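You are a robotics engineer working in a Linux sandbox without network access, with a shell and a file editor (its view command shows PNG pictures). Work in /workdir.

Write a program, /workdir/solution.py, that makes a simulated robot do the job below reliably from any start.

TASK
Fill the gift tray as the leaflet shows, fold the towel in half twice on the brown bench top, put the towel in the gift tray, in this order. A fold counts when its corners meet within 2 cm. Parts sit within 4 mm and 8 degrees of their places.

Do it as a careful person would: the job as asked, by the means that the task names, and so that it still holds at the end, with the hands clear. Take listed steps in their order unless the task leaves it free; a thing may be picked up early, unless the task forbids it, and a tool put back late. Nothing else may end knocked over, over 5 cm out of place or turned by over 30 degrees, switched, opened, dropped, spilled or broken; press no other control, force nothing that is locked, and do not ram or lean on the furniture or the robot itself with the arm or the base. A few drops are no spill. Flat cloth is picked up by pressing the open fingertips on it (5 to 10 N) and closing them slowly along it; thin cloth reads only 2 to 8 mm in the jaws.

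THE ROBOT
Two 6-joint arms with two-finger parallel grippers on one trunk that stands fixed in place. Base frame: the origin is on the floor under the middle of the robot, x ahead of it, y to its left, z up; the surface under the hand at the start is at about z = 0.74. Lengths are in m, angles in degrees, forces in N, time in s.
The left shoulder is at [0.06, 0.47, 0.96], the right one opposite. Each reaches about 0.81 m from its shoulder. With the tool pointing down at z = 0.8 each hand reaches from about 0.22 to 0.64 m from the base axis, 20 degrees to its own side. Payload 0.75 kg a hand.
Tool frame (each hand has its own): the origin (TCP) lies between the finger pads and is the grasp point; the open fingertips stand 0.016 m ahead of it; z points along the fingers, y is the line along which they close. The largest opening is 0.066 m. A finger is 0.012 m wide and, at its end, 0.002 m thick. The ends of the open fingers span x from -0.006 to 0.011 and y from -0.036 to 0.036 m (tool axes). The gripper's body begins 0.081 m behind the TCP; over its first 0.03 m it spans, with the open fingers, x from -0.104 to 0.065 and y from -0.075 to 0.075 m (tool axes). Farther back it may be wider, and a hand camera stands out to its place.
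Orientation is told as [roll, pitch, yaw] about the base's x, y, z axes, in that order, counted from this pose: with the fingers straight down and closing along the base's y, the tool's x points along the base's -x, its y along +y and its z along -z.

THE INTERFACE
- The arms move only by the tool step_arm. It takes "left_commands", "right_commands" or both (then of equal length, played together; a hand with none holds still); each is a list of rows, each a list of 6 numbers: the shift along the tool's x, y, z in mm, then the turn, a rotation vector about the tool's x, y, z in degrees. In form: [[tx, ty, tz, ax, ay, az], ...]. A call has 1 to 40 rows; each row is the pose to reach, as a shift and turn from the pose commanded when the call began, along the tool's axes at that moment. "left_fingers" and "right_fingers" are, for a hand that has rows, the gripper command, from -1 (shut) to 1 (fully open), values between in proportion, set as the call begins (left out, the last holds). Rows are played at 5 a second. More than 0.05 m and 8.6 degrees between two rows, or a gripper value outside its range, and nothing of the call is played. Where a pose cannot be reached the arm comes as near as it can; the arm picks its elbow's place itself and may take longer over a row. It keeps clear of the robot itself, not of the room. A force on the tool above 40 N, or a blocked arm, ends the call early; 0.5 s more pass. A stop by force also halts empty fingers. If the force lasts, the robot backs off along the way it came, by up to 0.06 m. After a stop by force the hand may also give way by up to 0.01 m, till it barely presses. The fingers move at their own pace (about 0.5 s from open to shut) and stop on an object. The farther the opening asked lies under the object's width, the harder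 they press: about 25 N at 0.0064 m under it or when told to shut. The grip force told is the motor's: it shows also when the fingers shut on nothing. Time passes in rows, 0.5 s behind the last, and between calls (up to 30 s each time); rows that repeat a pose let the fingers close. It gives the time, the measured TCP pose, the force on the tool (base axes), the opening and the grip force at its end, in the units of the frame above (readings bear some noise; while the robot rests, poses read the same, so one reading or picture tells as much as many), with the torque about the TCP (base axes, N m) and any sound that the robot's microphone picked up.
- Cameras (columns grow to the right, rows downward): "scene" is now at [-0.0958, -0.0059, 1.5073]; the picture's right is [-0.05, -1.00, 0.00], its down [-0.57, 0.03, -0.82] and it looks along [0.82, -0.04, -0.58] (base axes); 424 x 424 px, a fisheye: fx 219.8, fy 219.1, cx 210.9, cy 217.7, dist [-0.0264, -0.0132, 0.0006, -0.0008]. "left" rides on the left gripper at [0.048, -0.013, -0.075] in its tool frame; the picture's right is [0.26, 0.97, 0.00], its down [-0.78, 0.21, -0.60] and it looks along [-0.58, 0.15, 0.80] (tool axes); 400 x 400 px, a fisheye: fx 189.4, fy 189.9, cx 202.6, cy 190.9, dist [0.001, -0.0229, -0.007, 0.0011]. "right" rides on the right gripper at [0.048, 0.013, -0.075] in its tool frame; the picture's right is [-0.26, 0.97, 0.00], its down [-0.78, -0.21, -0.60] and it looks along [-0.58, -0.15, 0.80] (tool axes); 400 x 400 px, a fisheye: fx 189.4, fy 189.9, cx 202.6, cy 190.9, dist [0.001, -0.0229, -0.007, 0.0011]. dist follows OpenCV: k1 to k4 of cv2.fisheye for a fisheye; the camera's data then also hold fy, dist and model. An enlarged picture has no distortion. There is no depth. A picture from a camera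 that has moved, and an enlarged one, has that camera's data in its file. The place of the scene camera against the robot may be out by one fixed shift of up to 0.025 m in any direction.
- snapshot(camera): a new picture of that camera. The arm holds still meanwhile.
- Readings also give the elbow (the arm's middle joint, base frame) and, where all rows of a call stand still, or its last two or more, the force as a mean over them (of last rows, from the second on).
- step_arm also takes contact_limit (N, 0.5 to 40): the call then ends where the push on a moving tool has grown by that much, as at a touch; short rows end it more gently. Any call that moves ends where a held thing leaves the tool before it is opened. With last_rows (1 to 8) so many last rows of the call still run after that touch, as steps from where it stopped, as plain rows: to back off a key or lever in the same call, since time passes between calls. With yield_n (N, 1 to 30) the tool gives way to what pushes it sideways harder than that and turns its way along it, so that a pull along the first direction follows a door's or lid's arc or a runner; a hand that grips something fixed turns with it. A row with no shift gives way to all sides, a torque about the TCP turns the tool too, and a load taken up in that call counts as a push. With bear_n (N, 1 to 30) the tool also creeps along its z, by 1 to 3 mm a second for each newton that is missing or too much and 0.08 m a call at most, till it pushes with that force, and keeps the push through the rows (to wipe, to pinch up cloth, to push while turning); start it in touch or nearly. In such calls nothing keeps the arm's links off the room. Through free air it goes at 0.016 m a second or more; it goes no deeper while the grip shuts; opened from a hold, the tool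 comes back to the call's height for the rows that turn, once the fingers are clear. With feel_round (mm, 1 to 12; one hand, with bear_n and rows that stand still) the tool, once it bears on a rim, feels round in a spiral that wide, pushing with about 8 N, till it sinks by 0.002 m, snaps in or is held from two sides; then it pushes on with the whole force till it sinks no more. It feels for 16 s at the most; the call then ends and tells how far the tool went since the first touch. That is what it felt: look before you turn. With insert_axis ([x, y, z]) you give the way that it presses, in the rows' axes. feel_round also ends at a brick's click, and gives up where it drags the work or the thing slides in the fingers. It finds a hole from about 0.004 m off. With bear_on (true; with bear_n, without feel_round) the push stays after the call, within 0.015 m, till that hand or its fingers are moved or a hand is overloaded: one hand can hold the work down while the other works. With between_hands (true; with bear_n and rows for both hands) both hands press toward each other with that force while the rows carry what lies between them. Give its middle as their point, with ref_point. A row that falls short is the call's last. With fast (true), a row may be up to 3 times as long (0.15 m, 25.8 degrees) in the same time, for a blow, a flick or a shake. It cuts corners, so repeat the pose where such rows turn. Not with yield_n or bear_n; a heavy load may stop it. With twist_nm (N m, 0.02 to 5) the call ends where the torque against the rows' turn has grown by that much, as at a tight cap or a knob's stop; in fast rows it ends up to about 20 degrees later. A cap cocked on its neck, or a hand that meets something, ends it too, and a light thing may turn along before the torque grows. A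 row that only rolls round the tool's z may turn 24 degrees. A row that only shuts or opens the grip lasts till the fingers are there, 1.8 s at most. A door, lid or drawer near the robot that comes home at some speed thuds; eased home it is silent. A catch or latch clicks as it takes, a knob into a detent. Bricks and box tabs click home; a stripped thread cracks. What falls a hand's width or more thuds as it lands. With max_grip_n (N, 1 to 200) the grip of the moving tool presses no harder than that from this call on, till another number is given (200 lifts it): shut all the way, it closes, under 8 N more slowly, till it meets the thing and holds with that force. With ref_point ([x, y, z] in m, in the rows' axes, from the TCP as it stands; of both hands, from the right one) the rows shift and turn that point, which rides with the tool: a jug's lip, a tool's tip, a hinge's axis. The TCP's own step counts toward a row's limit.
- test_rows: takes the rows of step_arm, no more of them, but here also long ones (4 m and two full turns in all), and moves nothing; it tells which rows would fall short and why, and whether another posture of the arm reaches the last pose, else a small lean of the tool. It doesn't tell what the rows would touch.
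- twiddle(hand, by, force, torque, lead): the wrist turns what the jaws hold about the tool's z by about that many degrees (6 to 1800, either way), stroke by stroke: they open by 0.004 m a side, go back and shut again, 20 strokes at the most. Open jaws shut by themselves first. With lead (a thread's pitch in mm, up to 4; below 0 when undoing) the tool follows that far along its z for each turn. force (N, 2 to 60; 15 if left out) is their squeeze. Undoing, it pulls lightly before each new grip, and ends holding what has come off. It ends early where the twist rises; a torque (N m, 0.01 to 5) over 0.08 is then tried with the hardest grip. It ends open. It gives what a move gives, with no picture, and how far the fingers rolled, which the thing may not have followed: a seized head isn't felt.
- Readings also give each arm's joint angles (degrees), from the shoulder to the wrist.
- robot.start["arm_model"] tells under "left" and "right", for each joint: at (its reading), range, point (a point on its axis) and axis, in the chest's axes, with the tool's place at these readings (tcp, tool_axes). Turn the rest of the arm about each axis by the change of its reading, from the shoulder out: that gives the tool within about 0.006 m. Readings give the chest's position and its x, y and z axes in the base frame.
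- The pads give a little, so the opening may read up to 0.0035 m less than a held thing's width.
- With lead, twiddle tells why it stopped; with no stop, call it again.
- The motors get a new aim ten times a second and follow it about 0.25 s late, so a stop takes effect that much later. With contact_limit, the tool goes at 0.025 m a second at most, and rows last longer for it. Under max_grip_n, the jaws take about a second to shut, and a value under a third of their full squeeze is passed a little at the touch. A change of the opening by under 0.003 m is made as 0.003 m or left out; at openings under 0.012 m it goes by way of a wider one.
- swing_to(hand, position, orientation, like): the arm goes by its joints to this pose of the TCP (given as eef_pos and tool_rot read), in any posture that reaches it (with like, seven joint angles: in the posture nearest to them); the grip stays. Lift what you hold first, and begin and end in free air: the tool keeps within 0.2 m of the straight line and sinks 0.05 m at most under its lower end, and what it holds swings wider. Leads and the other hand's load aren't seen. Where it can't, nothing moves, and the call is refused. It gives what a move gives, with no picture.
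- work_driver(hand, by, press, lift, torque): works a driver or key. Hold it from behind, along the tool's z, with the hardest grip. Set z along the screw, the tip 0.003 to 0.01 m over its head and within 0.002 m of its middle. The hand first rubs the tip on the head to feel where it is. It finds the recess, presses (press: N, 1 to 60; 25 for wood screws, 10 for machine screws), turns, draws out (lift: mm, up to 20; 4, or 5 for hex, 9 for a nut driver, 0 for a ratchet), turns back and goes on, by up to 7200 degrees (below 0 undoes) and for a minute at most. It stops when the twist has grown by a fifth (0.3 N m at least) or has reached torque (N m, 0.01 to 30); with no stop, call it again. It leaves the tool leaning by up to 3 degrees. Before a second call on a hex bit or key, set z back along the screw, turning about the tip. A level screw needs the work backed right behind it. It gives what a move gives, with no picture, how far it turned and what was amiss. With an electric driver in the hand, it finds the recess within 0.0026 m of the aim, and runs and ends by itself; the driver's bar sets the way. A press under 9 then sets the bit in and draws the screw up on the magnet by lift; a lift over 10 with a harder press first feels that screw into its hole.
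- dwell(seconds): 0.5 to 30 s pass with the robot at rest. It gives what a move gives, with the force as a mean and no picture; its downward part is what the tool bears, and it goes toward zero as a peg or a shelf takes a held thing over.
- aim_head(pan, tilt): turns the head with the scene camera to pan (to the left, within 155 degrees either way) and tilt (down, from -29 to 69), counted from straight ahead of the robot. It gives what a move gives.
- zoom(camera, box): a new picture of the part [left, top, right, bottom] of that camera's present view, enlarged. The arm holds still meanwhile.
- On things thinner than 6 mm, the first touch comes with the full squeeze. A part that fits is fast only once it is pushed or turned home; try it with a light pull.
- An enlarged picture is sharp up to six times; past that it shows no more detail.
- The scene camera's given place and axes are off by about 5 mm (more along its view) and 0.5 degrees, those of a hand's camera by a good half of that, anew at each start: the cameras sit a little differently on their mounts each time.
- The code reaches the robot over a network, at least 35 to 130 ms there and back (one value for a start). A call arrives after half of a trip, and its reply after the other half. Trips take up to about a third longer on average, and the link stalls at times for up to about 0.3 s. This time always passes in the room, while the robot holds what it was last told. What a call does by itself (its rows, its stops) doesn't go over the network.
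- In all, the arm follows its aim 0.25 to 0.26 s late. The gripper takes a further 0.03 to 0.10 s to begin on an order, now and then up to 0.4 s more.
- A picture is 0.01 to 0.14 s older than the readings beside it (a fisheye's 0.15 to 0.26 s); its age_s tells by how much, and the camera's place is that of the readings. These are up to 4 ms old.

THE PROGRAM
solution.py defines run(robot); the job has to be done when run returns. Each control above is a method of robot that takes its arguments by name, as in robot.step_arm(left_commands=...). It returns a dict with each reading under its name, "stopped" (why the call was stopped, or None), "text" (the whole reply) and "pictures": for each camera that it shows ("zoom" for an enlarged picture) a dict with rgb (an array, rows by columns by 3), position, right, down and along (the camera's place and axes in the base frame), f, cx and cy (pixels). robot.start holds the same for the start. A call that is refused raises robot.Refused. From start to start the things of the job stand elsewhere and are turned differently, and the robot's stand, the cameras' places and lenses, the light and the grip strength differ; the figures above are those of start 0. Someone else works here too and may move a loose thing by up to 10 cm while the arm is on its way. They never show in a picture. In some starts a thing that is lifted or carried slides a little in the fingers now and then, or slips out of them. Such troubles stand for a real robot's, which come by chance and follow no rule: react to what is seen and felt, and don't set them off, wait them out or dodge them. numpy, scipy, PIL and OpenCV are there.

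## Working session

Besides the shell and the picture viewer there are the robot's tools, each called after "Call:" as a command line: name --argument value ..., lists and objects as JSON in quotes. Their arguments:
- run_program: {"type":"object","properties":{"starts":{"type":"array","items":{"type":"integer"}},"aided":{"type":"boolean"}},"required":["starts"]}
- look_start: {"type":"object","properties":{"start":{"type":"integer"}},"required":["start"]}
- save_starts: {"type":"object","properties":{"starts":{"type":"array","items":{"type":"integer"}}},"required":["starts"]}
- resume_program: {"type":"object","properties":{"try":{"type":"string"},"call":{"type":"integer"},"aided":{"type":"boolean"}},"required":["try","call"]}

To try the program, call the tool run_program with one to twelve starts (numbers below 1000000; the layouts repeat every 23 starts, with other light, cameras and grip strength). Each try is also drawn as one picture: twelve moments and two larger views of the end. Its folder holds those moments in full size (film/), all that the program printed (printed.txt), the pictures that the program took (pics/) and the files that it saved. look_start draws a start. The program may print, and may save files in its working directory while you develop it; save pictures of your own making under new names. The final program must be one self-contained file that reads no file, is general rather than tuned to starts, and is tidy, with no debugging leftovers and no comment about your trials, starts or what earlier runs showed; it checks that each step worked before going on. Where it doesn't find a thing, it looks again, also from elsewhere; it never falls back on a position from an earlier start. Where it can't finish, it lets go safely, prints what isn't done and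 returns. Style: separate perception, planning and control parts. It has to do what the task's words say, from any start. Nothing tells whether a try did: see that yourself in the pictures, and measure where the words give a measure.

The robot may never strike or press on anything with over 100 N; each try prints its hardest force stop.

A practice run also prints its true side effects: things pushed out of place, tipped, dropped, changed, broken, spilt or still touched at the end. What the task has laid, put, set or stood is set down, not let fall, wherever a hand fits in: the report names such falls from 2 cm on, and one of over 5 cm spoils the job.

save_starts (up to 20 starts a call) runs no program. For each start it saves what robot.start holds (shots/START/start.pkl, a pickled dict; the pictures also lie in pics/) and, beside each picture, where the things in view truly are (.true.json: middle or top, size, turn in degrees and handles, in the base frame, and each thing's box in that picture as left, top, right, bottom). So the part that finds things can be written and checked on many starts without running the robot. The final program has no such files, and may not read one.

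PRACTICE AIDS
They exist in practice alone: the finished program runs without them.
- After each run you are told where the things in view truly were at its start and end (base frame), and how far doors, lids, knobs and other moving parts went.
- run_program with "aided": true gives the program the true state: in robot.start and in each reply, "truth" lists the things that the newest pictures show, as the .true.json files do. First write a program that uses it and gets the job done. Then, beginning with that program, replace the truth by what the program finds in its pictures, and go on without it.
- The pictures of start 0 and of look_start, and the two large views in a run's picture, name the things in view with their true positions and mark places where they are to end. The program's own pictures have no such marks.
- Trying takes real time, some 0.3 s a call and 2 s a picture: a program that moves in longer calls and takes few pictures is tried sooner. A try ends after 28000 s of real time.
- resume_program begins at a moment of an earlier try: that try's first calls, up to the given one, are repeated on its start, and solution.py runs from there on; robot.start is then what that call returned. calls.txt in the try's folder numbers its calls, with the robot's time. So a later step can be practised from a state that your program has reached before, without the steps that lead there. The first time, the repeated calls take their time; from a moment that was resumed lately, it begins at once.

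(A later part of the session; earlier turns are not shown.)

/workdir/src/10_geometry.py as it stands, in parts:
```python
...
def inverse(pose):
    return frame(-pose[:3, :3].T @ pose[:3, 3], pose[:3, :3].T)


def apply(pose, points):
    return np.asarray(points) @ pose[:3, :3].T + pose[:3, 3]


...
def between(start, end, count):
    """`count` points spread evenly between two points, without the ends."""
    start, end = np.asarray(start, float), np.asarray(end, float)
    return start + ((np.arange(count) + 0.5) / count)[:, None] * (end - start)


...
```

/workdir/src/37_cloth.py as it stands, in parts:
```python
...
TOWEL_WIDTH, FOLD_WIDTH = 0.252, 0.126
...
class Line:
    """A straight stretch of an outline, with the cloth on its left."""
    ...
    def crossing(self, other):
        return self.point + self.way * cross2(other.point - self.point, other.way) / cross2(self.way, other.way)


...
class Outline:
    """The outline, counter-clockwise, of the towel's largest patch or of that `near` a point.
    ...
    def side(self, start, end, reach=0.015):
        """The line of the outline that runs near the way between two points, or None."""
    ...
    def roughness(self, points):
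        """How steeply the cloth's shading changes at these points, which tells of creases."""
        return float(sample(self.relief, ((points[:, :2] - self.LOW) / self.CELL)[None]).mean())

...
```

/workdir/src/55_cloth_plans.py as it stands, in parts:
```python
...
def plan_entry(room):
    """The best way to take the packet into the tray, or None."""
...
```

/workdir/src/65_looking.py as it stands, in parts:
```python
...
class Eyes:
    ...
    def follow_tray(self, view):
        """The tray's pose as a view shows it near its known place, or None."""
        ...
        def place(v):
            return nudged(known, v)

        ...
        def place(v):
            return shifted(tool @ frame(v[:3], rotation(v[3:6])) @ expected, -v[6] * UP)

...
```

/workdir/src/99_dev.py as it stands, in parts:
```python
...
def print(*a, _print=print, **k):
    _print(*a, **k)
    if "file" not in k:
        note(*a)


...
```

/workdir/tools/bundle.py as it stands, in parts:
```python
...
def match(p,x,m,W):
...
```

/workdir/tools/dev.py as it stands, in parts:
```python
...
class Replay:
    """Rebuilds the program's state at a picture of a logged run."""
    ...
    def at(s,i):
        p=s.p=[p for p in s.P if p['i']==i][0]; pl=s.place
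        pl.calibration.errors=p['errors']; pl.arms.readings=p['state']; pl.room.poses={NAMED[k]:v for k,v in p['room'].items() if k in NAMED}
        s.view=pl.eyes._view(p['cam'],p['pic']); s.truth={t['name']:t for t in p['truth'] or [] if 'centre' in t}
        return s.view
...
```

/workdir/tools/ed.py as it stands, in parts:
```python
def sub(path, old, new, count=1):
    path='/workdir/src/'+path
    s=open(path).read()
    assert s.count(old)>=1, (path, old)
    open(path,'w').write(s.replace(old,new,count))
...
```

```bash
cd /workdir && cat src/62_cloth_hands.py && cat src/37_cloth.py
```

```text
class ClothHands:
    """Pinches cloth up, carries it and lets it go."""

    def __init__(self, place):
        self.place, self.room, self.arms = place, place.room, place.arms
        self.level, self.shut = dict.fromkeys(HANDS, 0.0), set()

    def tips(self, hand):
        return tips_of(self.arms.tool(hand))

    def holds(self, hand, pinch=ONE_LAYER):
        return hand in self.shut and self.arms.opening(hand) > pinch.least

    def room_for(self, key):
        return self.place.room_for(*key) if len(key) == 1 else self.room

    def reaches(self, *keys):
        return holds_cost(self.room_for(keys[0]), *keys) < np.inf

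    def pose(self, hand, hold):
        pose = plan_hold(self.place.room_for(hand), hand, hold)[0]
        if pose is None:
            raise Setback(f"the {hand} hand does not reach the towel")
        return pose

    def hover(self, hand, hold, opening, height):
        """Brings the open hand over a hold, leaning further if that is too high for it."""
        pose = shifted(self.pose(hand, hold), height * UP)
        if self.room.reach(hand, pose) < 0.05 or body_gap(
                self.place.room_for(hand), hand, self.room.calibration.joints(hand, pose)) < 0.02:
            pose = self.pose(hand, hold.moved(height * UP))
        self.place.travel(hand, pose, opening)

    def ease_off(self, hand, height, opening):
        """Lifts a hand that has pressed. Pressing leaves its command in doubt, which a swing mends."""
        self.glide({hand: shifted(self.arms.tool(hand), height * UP)}, 0.008, {hand: opening})
        self.arms.swing(hand, self.arms.tool(hand))

    def press(self, hand, hold, pinch):
        """Presses the open fingertips on the cloth and the bench, and notes at what level that is."""
        pose = self.pose(hand, hold)
        aim = shifted(pose, 0.002 * unit((CHAINS[hand].shoulder - hold.point) * [1.0, 1.0, 0.0]))
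        outside = -pinch.run_up * hold.inward
        self.arms.sink(hand, shifted(aim, outside), (0.04 + pinch.thickness,))
        for attempt in range(3):
            self.arms.sink(hand, shifted(aim, outside), (0.022 + pinch.thickness, 0.007 + pinch.thickness / 2))
            if pinch.run_up:
                self.arms.sink(hand, aim, (0.002,))
            self.arms.press(hand, pinch.opening, 6.5)
            drift = (self.arms.tool(hand) - pose)[:3, 3] @ hold.inward
            note("  pressed", hand, 1000 * drift, 1000 * (self.tips(hand) - hold.point), "tilt", np.degrees(np.arccos(-pose[2, 2])), "reach", np.degrees(self.room.reach(hand, pose)))
            if abs(drift) < 0.006 or attempt == 2:
                break
            self.ease_off(hand, 0.03, pinch.opening)
            aim = shifted(aim, -0.8 * drift * hold.inward)
        self.level[hand] = float(np.clip((self.arms.tool(hand) - pose)[2, 3], -0.005, 0.001))

    def scoop(self, hand, holds, pinch):
        """Slides the pressing fingers from the first of a pinch's stages through the others."""
        axes = self.arms.tool(hand)[:3, :3]
        poses = [on_tips(hold.point, rotation((hold.slant - holds[0].slant) * heading(hold.ridge)) @ axes)
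                 for hold in holds]
        for (before, pose), (_, opening, _) in zip(itertools.pairwise(poses), pinch.stages[1:]):
            with contextlib.suppress(Slip):
                self.arms.press(hand, opening, pinch.force, self.arms.tool(hand) @ inverse(before) @ pose)

    def take(self, hand, pinch, corner, inward):
        """Pinches up a corner and returns the hold on it; unless all its layers came, it lets go."""
        holds = [pinch.hold(corner, inward, stage) for stage in range(len(pinch.stages))]
        self.press(hand, holds[0], pinch)
        self.scoop(hand, holds, pinch)
        self.shut.add(hand)
        self.arms.press(hand, 0.0, 6.5, max_grip_n=40)
        note("  pinched", hand, self.arms.opening(hand))
        self.ease_off(hand, 0.014, 0.0)
        taken = dataclasses.replace(holds[0], point=self.tips(hand), slant=0.0)
        if not self.holds(hand, pinch):
            self.let_go({hand: taken})
            raise Setback(f"the {hand} hand did not get hold of the towel")
        return taken

    def sweep(self, keys, step=0.015):
        """Takes the hands through their holds. Returns the rows of joint angles that they passed."""
        paths = plan_sweep(self.room_for(keys[0]), {hand: self.arms.tool(hand) for hand in keys[0]}, keys, step)
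        if paths is None:
            raise Setback("the hands cannot take the towel that way")
        self.arms.follow(paths)
        note("  at", [(round(np.degrees(min(map(CHAINS[h].margin, paths[h])))), self.arms.opening(h), (1000 * (self.tips(h) - [0, 0, BENCH_Z])).round().astype(int).tolist()) for h in paths])
        return paths

    def carry(self, keys, step=0.015):
        self.sweep(keys, step)
        if not all(map(self.holds, keys[0])):
            raise Setback("the towel slipped from the fingers")

    def carry_stack(self, taken, keys, pinch):
        """Carries layers through the keys; if one is lost, the rest go back to where they were taken."""
        paths = self.sweep(keys, 0.012)
        if not self.holds("right", pinch) or not all(map(self.holds, taken)):
            self.arms.follow({hand: path[::-1] for hand, path in paths.items()})
            self.let_go(taken)
            raise Setback("a layer of the towel slipped from the fingers")

    def glide(self, poses, step, openings=None):
        """Takes the hands straight to tool poses, or as near as they reach."""
        self.arms.follow({hand: [CHAINS[hand].limited(self.room.calibration.joints(hand, each))
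                                 for each in pose_line(self.arms.tool(hand), pose, step)]
                          for hand, pose in poses.items()}, openings)

    def let_go(self, key):
        """Opens the hands by steps, their inner fingers staying put, so that the corners fall outward."""
        def pose(hand, hold):
            planned = plan_hold(self.place.room_for(hand), hand, hold)[0]
            return on_tips(hold.point, self.arms.tool(hand)[:3, :3]) if planned is None else planned

        shut = {hand: self.arms.opening(hand) for hand in key}
        for opening in RELEASE_OPENINGS:
            opened = {hand: hold.opened(opening - shut[hand]) for hand, hold in key.items()}
            self.glide({hand: pose(hand, hold) for hand, hold in opened.items()}, 0.004,
                       dict.fromkeys(key, opening))
            self.shut -= set(key)
        rising = [{hand: hold.moved(lift * UP) for hand, hold in opened.items()} for lift in (0.025, 0.09)]
        if self.reaches(*rising):
            self.sweep(rising, 0.012)
        else:
            self.glide({hand: pose(hand, hold) for hand, hold in rising[-1].items()}, 0.012)

    def stroke(self, keys):
        """Draws the nearly shut fingers of the right hand through their holds."""
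        self.hover("right", keys[0]["right"], 0.012, 0.0)
        self.sweep(keys[1:3], 0.008)
        self.sweep(keys[3:], 0.007)

    def put_down(self, hands):
        """Lowers the hands to the bench, where they can take the corners up again."""
        key = {}
        for hand in hands:
            x, y, _ = self.tips(hand)
            point = [max(x, self.room.bench_edge + 0.05), max(y, -0.02) if hand == "left" else y, BENCH_Z + 0.03]
            key[hand] = Hold(np.array(point), bearing(self.arms.tool(hand)[:3, 1]) - np.pi / 2)
        self.sweep([key])


# ======================================================================================
# Perception: the towel
# ======================================================================================

TOWEL_WIDTH, FOLD_WIDTH = 0.252, 0.126
SQUARE, PACKET = (0.246, 0.260), (0.252, 0.138)


@dataclass
class Line:
    """A straight stretch of an outline, with the cloth on its left."""
    point: np.ndarray
    way: np.ndarray

    @property
    def inward(self):
        return np.cross(UP, self.way)

    def crossing(self, other):
        return self.point + self.way * cross2(other.point - self.point, other.way) / cross2(self.way, other.way)


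def fit_line(points, way):
    """The line through most of the points that runs roughly along `way`."""
    weights = np.ones(len(points))
    for softness in (0.006, 0.003, 0.002, 0.002):
        line = Line(weights @ points / weights.sum(), way)
        along, across = (points - line.point) @ way, (points - line.point) @ line.inward
        slope = (weights * along) @ across / ((weights * along) @ along + 1e-9)
        way = unit(way + slope * line.inward)
        weights = 1.0 / (1.0 + ((across - slope * along) / softness) ** 2)
    return Line(line.point, way)


@dataclass
class Corner:
    """A corner of an outline, with the bearings along which the outline comes and goes."""
    point: np.ndarray
    coming: float
    going: float
    index: int

    @property
    def inward(self):
        return self.going + np.pi / 2 - wrap(self.going - self.coming) / 2

    @property
    def skew(self):
        return abs(wrap(self.going - self.coming - np.pi / 2))


@dataclass
class Hem:
    """A short edge of the towel from corner to corner, with the cloth on its left."""
    start: np.ndarray
    end: np.ndarray

    @property
    def middle(self):
        return (self.start + self.end) / 2

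    @property
    def length(self):
        return float(np.linalg.norm(self.end - self.start))

    @property
    def facing(self):
        """The bearing from the edge into the cloth."""
        return wrap(bearing(self.end - self.start) + np.pi / 2)

    @property
    def site(self):
        return frame(self.middle, about_z(self.facing))


@dataclass
class Sheet:
    """The folded towel's corners, counter-clockwise from the left one of its short edges."""
    corners: np.ndarray

    @property
    def yaw(self):
        return bearing(self.corners[2:].mean(0) - self.corners[:2].mean(0))

    @property
    def pose(self):
        return frame(self.corners.mean(0), about_z(self.yaw))

    @property
    def right_side(self):
        """The frame at the near right corner whose x points to the far right one."""
        return frame(self.corners[1], about_z(bearing(self.corners[2] - self.corners[1])))

    @property
    def sides(self):
        return np.linalg.norm(self.corners - np.roll(self.corners, -1, axis=0), axis=1)

    def moved_to(self, pose):
        return Sheet(apply(pose @ inverse(self.pose), self.corners))

    def fits(self, size):
        """Whether it is a rectangle of about this length and width."""
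        diagonals = np.linalg.norm(self.corners[:2] - self.corners[2:], axis=1)
        return np.abs(self.sides - np.tile(size[::-1], 2)).max() < 0.022 and np.ptp(diagonals) < 0.03


class Outline:
    """The outline, counter-clockwise, of the towel's largest patch or of that `near` a point.

    It is taken to lie `height` over the bench, and is `sure` where nothing hides its outside.
    """

    CELL, STEP = 0.0015, 0.002
    LOW, HIGH = np.array([0.10, -0.55]), np.array([0.95, 0.85])

    def __init__(self, view, height=0.004, near=None):
        xs, ys = (np.arange(low, high, self.CELL) for low, high in zip(self.LOW, self.HIGH))
        grid = np.stack(np.broadcast_arrays(xs, ys[:, None], BENCH_Z + height), -1).astype(np.float32)
        at = view.project(grid)
        seen = np.uint8(sample(view.open, at) > 0.99)
        cloth = np.uint8(sample(view.colour("blue"), at) > 0.3) * seen
        cloth = cv2.morphologyEx(cv2.morphologyEx(cloth, cv2.MORPH_OPEN, disc(1)), cv2.MORPH_CLOSE, disc(2))
        contours = cv2.findContours(cloth, cv2.RETR_EXTERNAL, cv2.CHAIN_APPROX_NONE)[0]
        contour = max((each for each in contours if cv2.contourArea(each) * self.CELL ** 2 > 0.0006),
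                      key=cv2.contourArea if near is None else lambda each: cv2.pointPolygonTest(
                          each, ((near[:2] - self.LOW) / self.CELL).tolist(), True),
                      default=np.zeros((1, 1, 2), np.int32))
        self.area = cv2.contourArea(contour) * self.CELL ** 2
        shade = cv2.GaussianBlur(np.log(sample(view.rgb.sum(2), at) + 0.01), (0, 0), 2.0)
        self.relief = np.hypot(*np.gradient(shade)) / self.CELL
        cells = contour[::-1 if cv2.contourArea(contour, True) < 0 else 1, 0].astype(float)
        cells = gaussian_filter1d(cells, 1.5, axis=0, mode="wrap")
        marks = np.r_[0.0, np.cumsum(np.linalg.norm(np.roll(cells, -1, axis=0) - cells, axis=1))]
        steps = np.arange(0.0, marks[-1] + 1e-9, self.STEP / self.CELL)
        cells = np.array([np.interp(steps, marks, np.r_[column, column[0]]) for column in cells.T]).T
        self.points = np.c_[self.LOW + cells * self.CELL, np.full(len(cells), BENCH_Z)]
        self.sure = sample(cv2.erode(seen, disc(3)), cells[None])[0] > 0

    def side(self, start, end, reach=0.015):
        """The line of the outline that runs near the way between two points, or None."""
        guess = Line((start + end) / 2, unit((end - start) * [1.0, 1.0, 0.0]))
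        ways = unit(np.roll(self.points, -3, axis=0) - np.roll(self.points, 3, axis=0))
        offsets = self.points - guess.point
        near = (self.sure & (np.abs(offsets @ guess.way) < np.linalg.norm(end - start) / 2)
                & (np.abs(offsets @ guess.inward) < reach) & (ways @ guess.way > 0.85))
        return fit_line(self.points[near], guess.way) if near.sum() >= 6 else None

    def corners(self, leg=0.03):
        """The corners that are about square."""
        count, span = len(self.points), int(leg / self.STEP)
        coming = self.points - np.roll(self.points, span, axis=0)
        going = np.roll(coming, -span, axis=0)
        turns = np.arctan2(cross2(coming, going), np.sum(coming * going, axis=1))
        peaks = (turns > 0.8) & (turns == maximum_filter1d(turns, 2 * span + 1, mode="wrap"))
        corners = []
        for index in np.flatnonzero(peaks):
            legs = [(index + sign * np.arange(3, span + 4)) % count for sign in (-1, 1)]
            if all(self.sure[each[:span * 2 // 3]].all() for each in legs):
                first, second = (fit_line(self.points[each[self.sure[each]]], unit(way[index]))
                                 for each, way in zip(legs, (coming, going)))
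                corners.append(Corner(first.crossing(second), bearing(first.way),
                                      bearing(second.way), index))
        return [corner for corner in corners if corner.skew < 0.6
                and np.linalg.norm(corner.point - self.points[corner.index]) < 0.015]

    def stacked_corner(self, point, inward, doubt):
        """Where the sides of a square corner near a point meet, whatever steps its layers make; or None."""
        coming, going = heading(inward + np.pi / 4), heading(inward - np.pi / 4)
        sides = [self.side(point + 0.08 * coming, point, doubt), self.side(point, point + 0.08 * going, doubt)]
        if any(side is None for side in sides) or cross2(sides[0].way, sides[1].way) < 0.9:
            return None
        return sides[0].crossing(sides[1])

    def roughness(self, points):
        """How steeply the cloth's shading changes at these points, which tells of creases."""
        return float(sample(self.relief, ((points[:, :2] - self.LOW) / self.CELL)[None]).mean())

    def hems(self, whole=True):
        """The stretches that may be a short edge with flat cloth behind it, the likeliest first.

        Each begins at a corner. Unless it is to be `whole`, the corner at its end may be tucked in.
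        """
        found, corners = [], self.corners()
        for first in corners:
            ahead = np.roll(self.points, -first.index, axis=0)
            ends = [(each.point, (each.index - first.index) % len(ahead), 0.03 * each.skew) for each in corners]
            ends += [(point, 85, 0.04) for point in ahead[85:86] if not whole]
            for end, count, doubt in ends:
                hem = Hem(first.point, end)
                if (0.19 if whole else 0.16) < hem.length < 0.28:
                    bulge = np.abs((ahead[:count] - hem.start) @ heading(hem.facing)).max()
                    rough = self.roughness(apply(hem.site, list(itertools.product(
                        np.linspace(0.02, 0.05, 7), np.linspace(-0.4, 0.4, 40) * hem.length, [0.0]))))
                    if bulge < 0.024 and rough < 10:
                        found.append((0.3 * abs(hem.length - TOWEL_WIDTH) + bulge + 0.03 * first.skew
                                      + doubt + 0.01 * rough, hem))
        return [hem for _, hem in sorted(found, key=lambda each: each[0])]

    def sheet(self, yaw):
        """The quadrangle that the outline makes, taken as turned about by `yaw`; or None."""
        box = cv2.boxPoints(cv2.minAreaRect(np.float32(self.points[:, :2])))
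        box = np.c_[box, np.full(4, BENCH_Z)]
        box = np.roll(box, -np.argmin((box + np.roll(box, -1, axis=0)) @ heading(yaw)), axis=0)
        sides = [self.side(a + 0.1 * (b - a), b + 0.1 * (a - b), 0.03)
                 for a, b in zip(box, np.roll(box, -1, axis=0))]
        if any(side is None for side in sides):
            return None
        return Sheet(np.array([sides[index - 1].crossing(side) for index, side in enumerate(sides)]))
```

```bash
cd /workdir && cat tools/ed.py; cat tools/dev.py; cat /tmp/t4.py; cat tools/look3.py; cat tools/sums.py
```

```text
def sub(path, old, new, count=1):
    path='/workdir/src/'+path
    s=open(path).read()
    assert s.count(old)>=1, (path, old)
    open(path,'w').write(s.replace(old,new,count))
def span(path, a, b, new):
    path='/workdir/src/'+path
    s=open(path).read(); i=s.index(a); j=s.index(b,i) if b else len(s)
    open(path,'w').write(s[:i]+new+s[j:])
import glob,sys,pickle,time,json
sys.path.insert(0,'/workdir/tools')
exec(''.join(open(f).read() for f in sorted(glob.glob('/workdir/src/*.py'))))
del print
def note(*a): print("    ",*[round(float(x),4) if isinstance(x,(float,np.floating)) else x for x in a])
from logs import pics
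from mont import montage
np.set_printoptions(precision=1,suppress=True,linewidth=170)
NAMED={p.name:p for p in (*PARTS,LEAFLET)}; NAMED['tray']=TRAY
def true_pose(truth,name):
    for t in truth:
        if t['name']==name and 'centre' in t: return frame(t['centre'][:2]+[t['foot_top_z'][0]],about_z(np.radians(t['yaw'])))
def show(view,k=1.0,gain=110):
    im=np.clip(view.rgb[...,::-1]*gain*(0.5+0.5*view.open[...,None]),0,255).astype(np.uint8); return cv2.resize(im,None,fx=k,fy=k,interpolation=cv2.INTER_CUBIC)
def dot(im,u,k,col,r=14):
    if np.all(np.abs(u)<3000): cv2.circle(im,tuple((((np.asarray(u)+.5)*k-.5)*16).astype(int)),r,col,-1,cv2.LINE_AA,4)
def draw(view,items,k=1.0,im=None):
    if im is None: im=show(view,k)
    for model,pose in items:
        e=model.edges(apply(inverse(pose),view.eye)); sc=min(2,np.sqrt(view.focal[0]/190))
        for u in view.project(apply(pose,e.points)): dot(im,u,k,(255,0,255))
        P,px,n,_=match_edges(view,model,pose,2.5*sc); u=view.project(apply(pose,P)) if len(P) else []
        for a,b,c in zip(u,px,n):
            dot(im,a,k,(0,255,0) if abs((a-b)@c)<.9*sc else (255,255,0))
    return im
class Replay:
    """Rebuilds the program's state at a picture of a logged run."""
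    def __init__(s,run):
        s.P=pics(run); s.start={**s.P[0]['state'],'pictures':{p['cam']:p['pic'] for p in s.P if p['i']<=3*('base' in s.P[0]['state'])}}; s.Refused=Exception; s.place=Workplace(s)
        s.bal={}
        base=s.P[0]['state'].get('base')
        if base:
            s.place.calibration.mounts=base['mounts']; s.bal=dict(base['balances']); s.place.eyes.balances=dict(s.bal); return
        for p in s.P[3:]:
            if p['name']=='snapshot' and p['cam'] not in s.bal: s.at(p['i']); s.bal[p['cam']]=s.place.eyes.balances[p['cam']]=s.view.balance
    def at(s,i):
        p=s.p=[p for p in s.P if p['i']==i][0]; pl=s.place
        pl.calibration.errors=p['errors']; pl.arms.readings=p['state']; pl.room.poses={NAMED[k]:v for k,v in p['room'].items() if k in NAMED}
        s.view=pl.eyes._view(p['cam'],p['pic']); s.truth={t['name']:t for t in p['truth'] or [] if 'centre' in t}
        return s.view
    def true(s,part):
        t=s.truth[getattr(part,'name','gift tray')]; return frame(np.array(t['centre'])-part.middle,about_z(np.radians(t['yaw'])))
def plan_image(view,z=0.744,k=0.001,box=(0.15,0.75,-0.2,0.6)):
    xs=np.arange(box[1],box[0],-k); ys=np.arange(box[3],box[2],-k)
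    g=np.stack(np.broadcast_arrays(xs[:,None],ys,z),-1)
    return sample(show(view),view.project(g)), lambda p: np.array([(box[3]-p[1])/k,(box[1]-p[0])/k])
class Shot:
    def __init__(s,k):
        s.start=pickle.load(open(f'/workdir/shots/{k}/start.pkl','rb')); s.Refused=Exception; s.place=Workplace(s)
        s.view=s.place.eyes._view('scene',s.start['pictures']['scene'])
        s.truth={t['name']:t for t in json.load(open(f'/workdir/shots/{k}/pics/000_scene.true.json'))['things']}
import sys,re
exec(open('/workdir/tools/dev.py').read())
for run in sorted(glob.glob('/workdir/runs/09[56]_*')):
    run=run.split('/')[-1]; R=Replay(run); L=open(f'/workdir/runs/{run}/notes.txt').read().split('\n')
    F=[l for l in L if '  fold ' in l]
    for l in (F[0],F[-1]):
        i=int(re.match(r'\[(\d+)',l)[1]); v=R.at(i); room=R.place.room; room.bench_edge=.2; R.place.eyes.follow_tray.__func__.__globals__['note']=lambda *a:None; R.place.eyes.follow_tray(v)
        e=plan_entry(room); T=np.array(eval(l.split('true')[1]))
        o=Outline(v,0.011,apply(e.corner,[0.04,0.07,0]))
        end=o.side(*apply(e.corner,[[0,0.11,0],[0,0.03,0]]),0.04); fold=o.side(*apply(e.corner,[[0.12,0.14,0],[0,0.14,0]]),0.04)
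        if end is None or fold is None: print(run,'none'); continue
        apex=end.crossing(fold); loose=apex+0.123*end.way
        sc=[o.roughness(between(apex+0.005*end.inward,loose+d*end.inward,40)[18:35]) for d in np.arange(0.008,0.05,0.003)]
        print(run[-3:],'dx',T[0,0]-min(T[1:3,0]),T[3,0]-min(T[1:3,0]),'x',min(T[1:3,0]),round(1000*apply(inverse(e.corner),loose)[0]),'skew',round(np.degrees(wrap(bearing(fold.way)-bearing(end.way)+np.pi/2))),np.round(sc).astype(int))
# rectified hand-camera views of the packet in the tray at the last lookout
import sys,re
exec(open('/workdir/tools/dev.py').read())
ims=[]
for run in sys.argv[2:]:
    R=Replay(run); L=open(f'/workdir/runs/{run}/notes.txt').read().split('\n')
    l=[l for l in L if '  fold ' in l][int(sys.argv[1])]; i=int(re.match(r'\[(\d+)',l)[1]); v=R.at(i); room=R.place.room; room.bench_edge=.2
    e=plan_entry(room); C=np.array(R.truth['towel']['own_corners'])
    xs=np.arange(-0.05,0.30,0.001); ys=np.arange(0.19,-0.03,-0.001)
    g=apply(e.corner,np.stack(np.broadcast_arrays(xs,ys[:,None],0.018),-1).reshape(-1,3)).reshape(len(ys),len(xs),3)
    im=cv2.resize(sample(show(v),v.project(g)),None,fx=1.4,fy=1.4)
    for c in apply(inverse(e.corner),C): cv2.circle(im,(int((c[0]+.05)*1400),int((.19-c[1])*1400)),2,(0,0,255),-1)
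    eye=apply(inverse(e.corner),v.eye)*1000
    cv2.putText(im,f"{run[-3:]} eye {eye.round()}",(3,14),0,.45,(0,255,255),1); ims.append(im)
while len(ims)%3: ims.append(ims[0]*0)
cv2.imwrite('/workdir/view/a.png',np.vstack([np.hstack(ims[i:i+3]) for i in range(0,len(ims),3)]))
import re,glob,sys,numpy as np
for d in sorted(glob.glob('/workdir/runs/0[6-9]*')+glob.glob('/workdir/runs/1*')):
    if len(sys.argv)>1 and not any(a in d.split('/')[-1][:3] for a in sys.argv[1:]): continue
    try: L=open(d+'/notes.txt').read()
    except: continue
    S={}
    for m in re.finditer(r'STAT (\w+) \S+ c2 \[(.*?)\] c1 \[(.*?)\] c3 \[(.*?)\] c4 \[(.*?)\] tips (.*?) \[(0\.\d+), (0\.\d+)\]',L):
        if m[1]=='packet' and 'packet' in S: continue
        S[m[1]]=[np.array(eval(m[i])) for i in (3,4,5)]+[float(m[8])]
    if 'packet' not in S or 'square' not in S: continue
    q=S['square']; out=f"{d.split('/')[-1]:12} sq w{q[0][1]} c4in {q[0][1]-q[2][1]:3} c3out {-q[1][1]:3} slack {q[0][1]-q[2][1]+q[1][1]:3} | op {S.get('nipped',[0]*4)[3]*1000:.1f} {S.get('land2',[0]*4)[3]*1000:.1f}"
    for k in ('packet','end'):
        if k in S:
            c1,c3,c4,_=S[k]; P=np.array([[0,0],c1[:2],c3[:2],c4[:2]]); g=np.linalg.norm(P[:,None]-P,axis=2).max()
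            out+=f" | {k[0]} a{-c3[1]:3} b{c1[1]-c4[1]:3} S{-c3[1]+c1[1]-c4[1]:3} c1y{c1[1]:3} z{c1[2]:2} max{g:3.0f}"
    print(out)
```

```bash
cd /workdir && grep -n "fold \|overhang\|STAT in\|STAT land3\|STAT end\|STAT carried\|STAT lifted\|STAT scooped\|STAT packet" runs/096_start100/notes.txt | cut -c1-260; python3 tools/look3.py 0 096_start100 096_start93 096_start104 095_start81 095_start79 095_start69 2>&1 | tail -3
```

```text
290:[329 642s] STAT packet 71 c2 [522, -74, 3] c1 [10, 0, 29] c3 [-2, -4, 9] c4 [12, -11, 20] tips [] [0.033, 0.0117] gaps [11, 4, 10, 16, 13, 16]
301:[346 675s] STAT scooped 71 c2 [509, -27, 13] c1 [3, -19, 55] c3 [-2, -5, 22] c4 [0, -23, 49] tips [[3, 2, 9]] [0.033, 0.0097] gaps [6, 5, 19, 19, 15, 23]
303:[348 679s] STAT lifted 71 c2 [511, 2, 143] c1 [5, -23, 183] c3 [-1, -6, 152] c4 [2, -27, 177] tips [[3, 3, 140]] [0.033, 0.0095] gaps [5, 6, 23, 21, 18, 27]
306:[352 696s] STAT carried 25 c2 [664, -385, 265] c1 [23, 8, 301] c3 [2, 1, 275] c4 [19, -2, 303] tips [] [0.033, 0.0092] gaps [11, 2, 24, 17, 22, 19]
308:[355 707s] STAT land3 25 c2 [434, -575, 23] c1 [28, -16, 53] c3 [4, -5, 33] c4 [23, -22, 57] tips [[4, 1, 18]] [0.033, 0.0092] gaps [7, 7, 32, 25, 26, 32]
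310:[359 713s] STAT in 25 c2 [399, -638, 7] c1 [26, 3, 37] c3 [-2, 10, 14] c4 [24, -8, 21] tips [[48, 34, 104]] [0.033, 0.0332] gaps [11, 10, 26, 31, 29, 25]
313:[362 718s]   fold [ 50.7 148.1   0. ] 10.3437 true [[19, 18, 37], [-7, 15, 7], [-9, 24, 14], [17, 7, 21]]
314:[362 718s]   overhang 0.0132
319:[368 732s]   fold [ 49.5 139.2   0. ] 10.7112 true [[18, 6, 35], [-8, 5, 7], [-10, 4, 12], [19, -2, 22]]
320:[368 732s]   overhang 0.0042
323:[372 736s] STAT end 25 c2 [403, -647, 7] c1 [26, 1, 35] c3 [-3, -1, 12] c4 [27, -7, 22] tips [] [0.033, 0.0121] gaps [8, 3, 26, 30, 29, 27]
```

```bash
cd /workdir && ls runs | tail -26 | tr '\n' ' '; python3 tools/sums.py 095 096
```

```text
093_start33 094_start33 095_start69 095_start72 095_start74 095_start76 095_start78 095_start79 095_start81 095_start84 095_start86 095_start87 095_start88 095_start89 096_start100 096_start103 096_start104 096_start105 096_start106 096_start108 096_start113 096_start114 096_start93 096_start94 096_start96 096_start98 095_start69  sq w255 c4in  14 c3out   9 slack   5 | op 6.7 4.3 | p a  9 b -1 S  8 c1y -7 z20 max 14 | e a  7 b -1 S  6 c1y -9 z39 max 25
095_start72  sq w255 c4in  15 c3out   6 slack   9 | op 4.3 4.0 | p a  6 b 15 S 21 c1y  2 z21 max 16 | e a  5 b -1 S  4 c1y -6 z42 max 23
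095_start74  sq w257 c4in   5 c3out   2 slack   3 | op 6.5 5.2 | p a  2 b 19 S 21 c1y 13 z27 max 20 | e a  3 b  5 S  8 c1y  2 z34 max  8
095_start76  sq w255 c4in  17 c3out   7 slack  10 | op 7.0 6.7 | p a  8 b 13 S 21 c1y  7 z21 max 17 | e a  5 b  7 S 12 c1y  2 z38 max  8
095_start78  sq w254 c4in  19 c3out  11 slack   8 | op 6.7 6.4 | p a 12 b  8 S 20 c1y  6 z22 max 18 | e a  6 b  1 S  7 c1y -5 z37 max  9
095_start79  sq w256 c4in   8 c3out   3 slack   5 | op 4.2 4.0 | p a  5 b 15 S 20 c1y-12 z19 max 34 | e a  4 b  0 S  4 c1y -4 z32 max 22
095_start81  sq w254 c4in  12 c3out  13 slack  -1 | op 6.5 6.1 | p a 12 b  3 S 15 c1y -3 z21 max 27 | e a  6 b  0 S  6 c1y -6 z23 max 31
095_start84  sq w256 c4in  14 c3out   4 slack  10 | op 7.0 3.8 | p a  5 b 16 S 21 c1y 11 z22 max 17 | e a  4 b -1 S  3 c1y -5 z42 max 11
095_start86  sq w256 c4in  19 c3out   9 slack  10 | op 6.5 5.9 | p a  9 b  7 S 16 c1y -6 z22 max 16 | e a  5 b  0 S  5 c1y -6 z38 max 10
095_start87  sq w258 c4in  21 c3out  11 slack  10 | op 6.7 4.1 | p a 13 b  9 S 22 c1y -1 z22 max 13 | e a  4 b  0 S  4 c1y -4 z40 max 12
095_start88  sq w256 c4in  12 c3out   8 slack   4 | op 7.0 4.3 | p a  6 b 17 S 23 c1y  7 z29 max 17 | e a  6 b  5 S 11 c1y -3 z50 max  9
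095_start89  sq w255 c4in  23 c3out  12 slack  11 | op 4.8 4.4 | p a 12 b 10 S 22 c1y  5 z21 max 20 | e a  6 b  0 S  6 c1y -5 z44 max  8
096_start100 sq w257 c4in   6 c3out   4 slack   2 | op 7.9 4.6 | p a  4 b 11 S 15 c1y  0 z29 max 16 | e a  1 b  8 S  9 c1y  1 z35 max 31
096_start103 sq w254 c4in   9 c3out   8 slack   1 | op 7.1 4.4 | p a  7 b 10 S 17 c1y  7 z23 max 15 | e a  7 b  5 S 12 c1y -2 z28 max 10
096_start104 sq w259 c4in  12 c3out   7 slack   5 | op 6.1 6.1 | p a  7 b 10 S 17 c1y  4 z22 max 23 | e a 11 b 12 S 23 c1y  1 z28 max 17
096_start105 sq w256 c4in  11 c3out   5 slack   6 | op 4.3 4.3 | p a  5 b 18 S 23 c1y  9 z21 max 18 | e a 10 b 16 S 26 c1y  6 z27 max 16
096_start106 sq w257 c4in  13 c3out   6 slack   7 | op 6.3 3.8 | p a  8 b 16 S 24 c1y  5 z22 max 16 | e a 10 b  7 S 17 c1y -2 z30 max 11
096_start108 sq w256 c4in   6 c3out   1 slack   5 | op 7.4 7.0 | p a  1 b 18 S 19 c1y 11 z29 max 18 | e a  3 b 11 S 14 c1y  4 z32 max 11
096_start113 sq w256 c4in  17 c3out  12 slack   5 | op 4.6 3.8 | p a 11 b  5 S 16 c1y  1 z23 max 12 | e a  7 b  5 S 12 c1y -3 z36 max  9
096_start114 sq w255 c4in  15 c3out   8 slack   7 | op 7.0 4.4 | p a 10 b  6 S 16 c1y -1 z22 max 10 | e a 14 b  6 S 20 c1y -8 z26 max 14
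096_start93  sq w256 c4in   5 c3out   1 slack   4 | op 7.2 6.7 | p a  1 b 20 S 21 c1y 12 z31 max 20 | e a  8 b 22 S 30 c1y 13 z35 max 22
096_start94  sq w258 c4in  21 c3out  13 slack   8 | op 6.2 4.7 | p a 13 b  1 S 14 c1y  1 z27 max 14 | e a 12 b  4 S 16 c1y -3 z41 max 12
096_start96  sq w256 c4in  13 c3out   6 slack   7 | op 6.8 6.5 | p a  7 b 14 S 21 c1y  6 z27 max 14 | e a  9 b  5 S 14 c1y -4 z32 max 10
096_start98  sq w257 c4in  15 c3out   6 slack   9 | op 4.6 4.2 | p a  8 b  4 S 12 c1y  3 z21 max 12 | e a 12 b  2 S 14 c1y -6 z32 max 14
```

View /workdir/view/a.png

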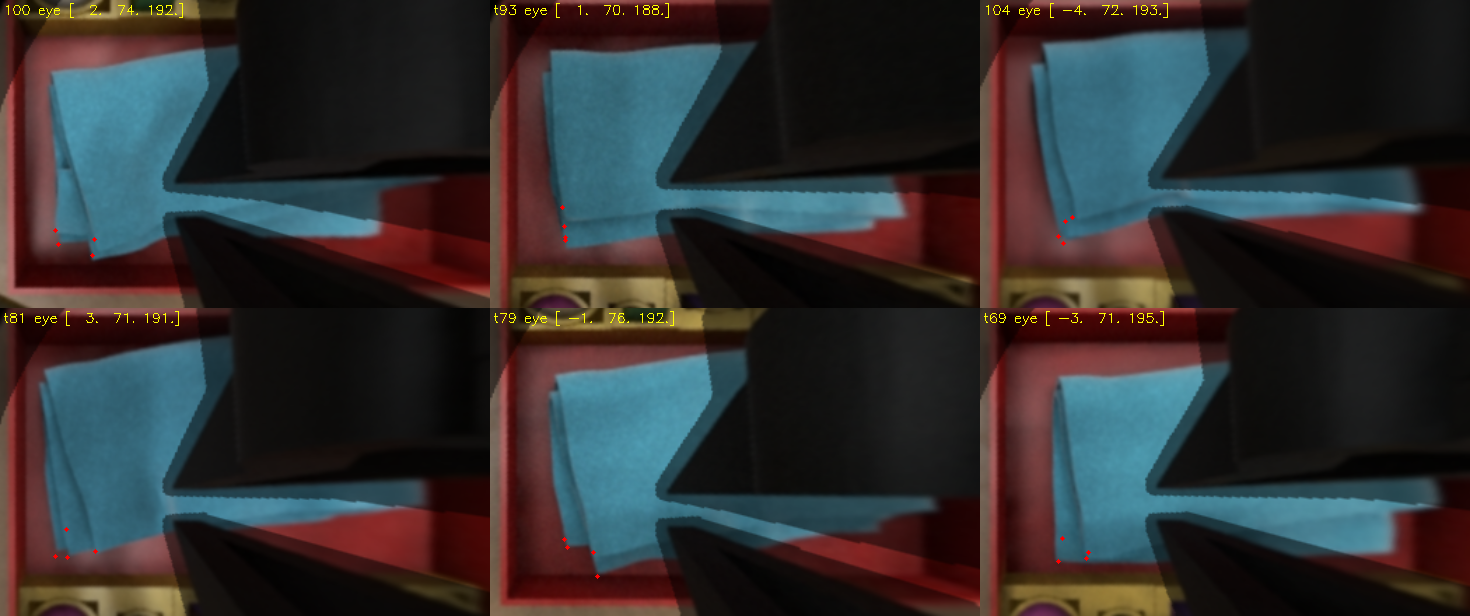

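```bash
cd /workdir && cat > /tmp/t5.py <<'EOF'
import sys,re
exec(open('/workdir/tools/dev.py').read())
run='096_start100'; R=Replay(run)
for i in (362,368):
    v=R.at(i); room=R.place.room; room.bench_edge=.2
    e=plan_entry(room); print(i, e.corner[:3,3]*1000)
    o=Outline(v,0.011,apply(e.corner,[0.04,0.07,0]))
    P=apply(inverse(e.corner),o.points)*1000
    m=(P[:,0]<30)
    print([(int(p[0]),int(p[1]),int(s)) for p,s in zip(P[m][::4],o.sure[m][::4])])
    print(o.side(*apply(e.corner,[[0,0.11,0],[0,0.03,0]]),0.04), o.side(*apply(e.corner,[[0.12,0.14,0],[0,0.14,0]]),0.04))
EOF
python3 /tmp/t5.py; grep -n "def follow_tray" -A22 src/65_looking.py
```

```text
362 [ 412.9 -648.6  740. ]
[(-14, 115, 1), (-7, 112, 1), (0, 108, 1), (7, 105, 1), (14, 102, 1), (21, 98, 1), (29, 95, 1), (23, 143, 1), (15, 143, 1), (7, 142, 1), (0, 142, 1), (-8, 141, 1), (-13, 136, 1), (-14, 128, 1), (-14, 120, 1)]
None Line(point=array([ 0.4, -0.5,  0.7]), way=array([-0.8, -0.6,  0. ]))
368 [ 411.8 -648.1  740. ]
[(-15, 116, 1), (-8, 112, 1), (-1, 109, 1), (5, 105, 1), (13, 102, 1), (20, 98, 1), (27, 95, 1), (25, 134, 1), (17, 133, 1), (9, 132, 1), (1, 132, 1), (-6, 131, 1), (-13, 128, 1), (-15, 121, 1)]
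None Line(point=array([ 0.4, -0.5,  0.7]), way=array([-0.8, -0.6,  0. ]))
105:    def follow_tray(self, view):
106-        """The tray's pose as a view shows it near its known place, or None."""
107-        known = self.room.poses[TRAY]
108-        fit = fit_pose([self.past_parts(view)], TRAY, lambda v: nudged(known, v),
109-                       [0.006, 0.006, 0.002, 0.005, 0.005, 0.02], reaches=(8, 5, 3, 2.5, 2.5))
110-        note("tray", fit.matched, fit.expected, 1000 * fit.values)
111-        if fit.expected < 15:
112-            return known
113-        if fit.support < (0.5 if fit.expected > 60 else 0.7):
114-            return None
115-        self.room.put_tray(levelled(fit.pose))
116-        return fit.pose
117-
118-    def find_parts(self, view, parts, spots):
119-        """Looks for parts that stand at any of the spots. Returns those that it does not find."""
120-        for part in parts:
121-            self.room.poses.pop(part, None)
122-        missing, seen = list(parts), view
123-        while missing:
124-            fits = {part: fit for part in missing if (fit := spot_standing(seen, part, spots))}
125-            if not fits:
126-                break
127-            best = max(fit.support for fit in fits.values())
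```

```bash
cd /workdir && python3 - <<'EOF'
exec(open('tools/ed.py').read())
sub('37_cloth.py','np.array([0.10, -0.55]), np.array([0.95, 0.85])','np.array([0.10, -0.80]), np.array([0.95, 0.85])')
EOF
cat > /tmp/t4.py <<'EOF'
import sys,re
exec(open('/workdir/tools/dev.py').read())
from multiprocessing import Pool
def one(run):
    run=run.split('/')[-1]; R=Replay(run); L=open(f'/workdir/runs/{run}/notes.txt').read().split('\n')
    F=[l for l in L if '  fold ' in l]; out=[]
    for l in F:
        i=int(re.match(r'\[(\d+)',l)[1]); v=R.at(i); room=R.place.room; room.bench_edge=.2; R.place.eyes.follow_tray.__func__.__globals__['note']=lambda *a:None; R.place.eyes.follow_tray(v)
        e=plan_entry(room); T=np.array(eval(l.split('true')[1]))
        o=Outline(v,0.011,apply(e.corner,[0.04,0.07,0]))
        end=o.side(*apply(e.corner,[[0,0.07,0],[0,0.02,0]]),0.04); fold=o.side(*apply(e.corner,[[0.12,0.14,0],[0,0.14,0]]),0.04)
        top=o.side(*apply(e.corner,[[0,0.125,0],[0,0.085,0]]),0.04)
        if end is None or fold is None or top is None: out.append(f'{run} none'); continue
        apex=top.crossing(fold); loose=end.crossing(Line(apply(e.corner,[0,0.01,0]),e.corner[:3,0]))
        sc=[o.roughness(between(apex+0.005*end.inward,loose+d*end.inward,40)[18:35]) for d in np.arange(0.011,0.042,0.003)]
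        out.append(f"{run[-3:]} dx {T[0,0]-min(T[1:3,0]):3} {T[3,0]-min(T[1:3,0]):3} x {min(T[1:3,0]):3} {round(1000*apply(inverse(e.corner),loose)[0]):3} y {T[:,1]} gap {1000*(apply(inverse(e.corner),fold.crossing(Line(e.corner[:3,3],e.corner[:3,1])))[1]-FOLD_WIDTH):3.0f} {np.round(sc).astype(int)}")
    return out
for o in Pool(6).map(one,sorted(glob.glob('/workdir/runs/09[56]_*'))): print('\n'.join(o))
EOF
nproc; time python3 /tmp/t4.py
```

```text
2
t69 dx  21  20 x   6   5 y [14 24  7 10] gap  13 [19 12 18 35 40 30 18 10  7  6  6]
t69 dx  25  22 x   9   5 y [-4  6 -1 -2] gap -11 [13 20 34 37 28 16  9  7  6  6  7]
t72 dx   4   6 x   4   9 y [31 29 20 15] gap  33 [11  7  5  4  4  4  4  4  4  4  4]
t72 dx   6   9 x   4   3 y [ 1  3 -3 -4] gap  -3 [8 4 4 4 3 3 3 4 4 4 5]
t72 dx  10  21 x   4   2 y [-4  2 -4 -3] gap -11 [12  5  3  3  3  3  3  3  3  3  3]
t74 dx   2   6 x   3   3 y [34 25 19 17] gap  29 [ 2  2  2  2  2  3  5  7  9 11 13]
t74 dx   4   7 x   5   0 y [ 1 -1 -3 -4] gap  -3 [2 1 2 2 2 2 1 2 2 4 5]
t76 dx  -4  -7 x   1  -6 y [25 17  3  8] gap  20 [4 2 2 2 1 1 2 2 3 3 4]
t76 dx  -2  -4 x   0  -9 y [ 6  3 -4 -4] gap   2 [2 2 2 2 2 2 2 2 2 2 3]
t76 dx  -1  -4 x   0 -10 y [ 3  1 -4 -4] gap  -2 [2 2 2 2 2 2 2 2 2 2 3]
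t78 dx   5   2 x   2   6 y [29 31 14 23] gap  28 [ 4  4  6  7  8  9 10 10 10  9  8]
t78 dx   7   4 x   7   8 y [-1  5 -1 -1] gap  -8 [4 4 5 6 7 8 8 8 7 7 6]
t79 dx  20  24 x   3   7 y [16 25 19 -1] gap  19 [18 33 38 30 17  9  6  5  5  6  5]
t79 dx  24  23 x   5   2 y [-4  2 -3 -4] gap  -9 [19 29 34 27 16  8  5  4  5  6  6]
t79 dx  23  22 x   6   2 y [-4  0 -4 -4] gap -16 [19 30 34 26 14  8  6  6  7  7  7]
t81 dx  29   9 x -10  -9 y [16 32 13 12] gap  26 [ 8 14 17 16 12 11 22 25 18 10  6]
t81 dx  31  12 x -11 -17 y [-5  2 -4 -5] gap -10 [11 16 17 15 14 15 16 13 10  8  7]
t81 dx  31  12 x -11 -17 y [-5  1 -5 -5] gap -11 [11 16 17 14 13 15 14 10  8  7  7]
t84 dx   7   4 x  -4  -4 y [31 26 17 16] gap  30 [17 11  5  3  4  4  5  6  6  7  7]
t84 dx  12   6 x  -7 -14 y [-3 -1 -5 -5] gap  -8 [22 20  9  5  8  8  7  5  5  5  5]
t84 dx  11   5 x  -7 -17 y [-6 -1 -5 -5] gap -12 [26 17  6  7 11 11 10  7  6  5  5]
t86 dx   7  10 x  14  20 y [20 30 13 10] gap  29 [7 6 6 6 6 5 5 5 5 4 4]
t86 dx   7   8 x  18   7 y [-6  0 -5 -6] gap  -9 [12  5  3  3  4  5  5  5  5  6  7]
t87 dx   9  12 x  12  23 y [26 31 15 18] gap  25 [ 3  3  3  4  6 10 16 22 25 27 28]
t87 dx  10   9 x  15  15 y [-1  3 -1 -1] gap  -7 [ 3  2  2  3  4  5  7 12 18 24 28]
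t88 dx   2   3 x   0   3 y [29 28 14 12] gap  31 [6 3 3 3 3 4 6 8 8 8 6]
t88 dx   9   6 x  -2  -5 y [ 1  4 -2 -3] gap  -8 [ 9  5 11 13 12 10  8  6  4  4  5]
t89 dx  -1   3 x   3   4 y [29 25  7 17] gap  27 [3 3 4 4 3 3 3 3 3 3 4]
t89 dx   0   4 x   8   2 y [-2  2 -4 -3] gap  -7 [2 2 2 2 3 3 3 4 4 4 4]
t89 dx   2   7 x   7   1 y [-4  2 -4 -4] gap -10 [3 3 2 2 3 3 3 4 4 4 4]
100 dx  28  26 x  -9  -9 y [18 15 24  7] gap  13 [17 21 24 24 19 24 29 22 11  5  4]
100 dx  28  29 x -10 -11 y [ 6  5  4 -2] gap   4 [11 11 12 17 19 16  9  5  4  4  4]
103 dx   5   8 x   1   1 y [28 26 12 12] gap  27 [30 18  9  5  4  4  4  5  5  5  5]
103 dx   4   8 x  -1  -5 y [ 1  4 -3 -3] gap  -0 [12  5  4  4  4  4  4  5  5  5  5]
104 dx   6  -4 x  10  10 y [35 32 16 21] gap  36 [13 24 25 17  9  5  4  4  4  4  4]
104 dx   7  -5 x   0  -8 y [ 9  8 -3 -3] gap   8 [10 12 13  9  6  6  6  6  6  6  5]
105 dx   5   4 x -14 -11 y [32 26 13 14] gap  27 [21 10  6  4  4  4  4  5  5  6  6]
105 dx   3   4 x -19 -20 y [13  7 -3 -3] gap   9 [16  6  3  3  3  3  3  3  4  4  5]
106 dx   4   5 x   3   5 y [30 32 18 14] gap  30 [10  5  4  4  4  4  4  4  4  4  4]
106 dx   4   6 x   0  -4 y [ 6  8 -2 -1] gap   4 [19  7  3  3  3  3  3  4  4  4  4]
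108 dx   5   7 x   1   6 y [32 27 23 16] gap  29 [6 7 7 8 7 7 6 6 5 5 5]
108 dx   6   7 x  -1   0 y [11  6  3 -1] gap   5 [6 7 7 7 7 6 6 6 6 6 6]
113 dx   0   0 x   0   1 y [27 30 12 20] gap  28 [7 6 5 4 4 5 5 4 3 4 5]
113 dx   3   3 x  -3  -4 y [ 4  6 -1 -1] gap  -1 [4 5 7 7 6 5 5 5 5 4 4]
114 dx   4   2 x  10   7 y [18 26 10 11] gap  20 [7 3 3 2 3 4 5 6 6 5 5]
114 dx   4   2 x   5  -3 y [ 3 11 -3 -3] gap   3 [15  6  3  2  3  5  5  4  3  3  5]
t93 dx  -1   1 x   2   3 y [41 27 19 17] gap  27 [12  9  6  5  4  3  3  3  3  3  3]
t93 dx  -1   1 x  -3  -8 y [22  9  1  0] gap   7 [3 2 3 6 8 9 9 8 7 6 5]
t94 dx   0   0 x   3   5 y [31 37 13 29] gap  34 [7 8 9 8 6 5 5 6 5 4 4]
t94 dx   2   1 x   0  -1 y [ 6  9 -3  2] gap   0 [3 3 2 4 6 7 8 8 6 6 7]
t96 dx   5   4 x  10   8 y [28 27 16 14] gap  29 [33 19  9  5  3  3  3  3  3  3  3]
t96 dx   6   5 x   8  -1 y [ 2  5 -4 -4] gap   1 [30 23 12  6  3  3  2  3  4  4  4]
t98 dx   6   2 x   6   9 y [23 28 11 20] gap  27 [9 5 3 3 4 5 6 6 7 7 6]
t98 dx   7   3 x   3  -1 y [ 2  8 -3  1] gap   4 [22 11  6  3  2  3  3  3  4  4  5]
real	0m9.774s
user	0m17.459s
sys	0m1.569s
```

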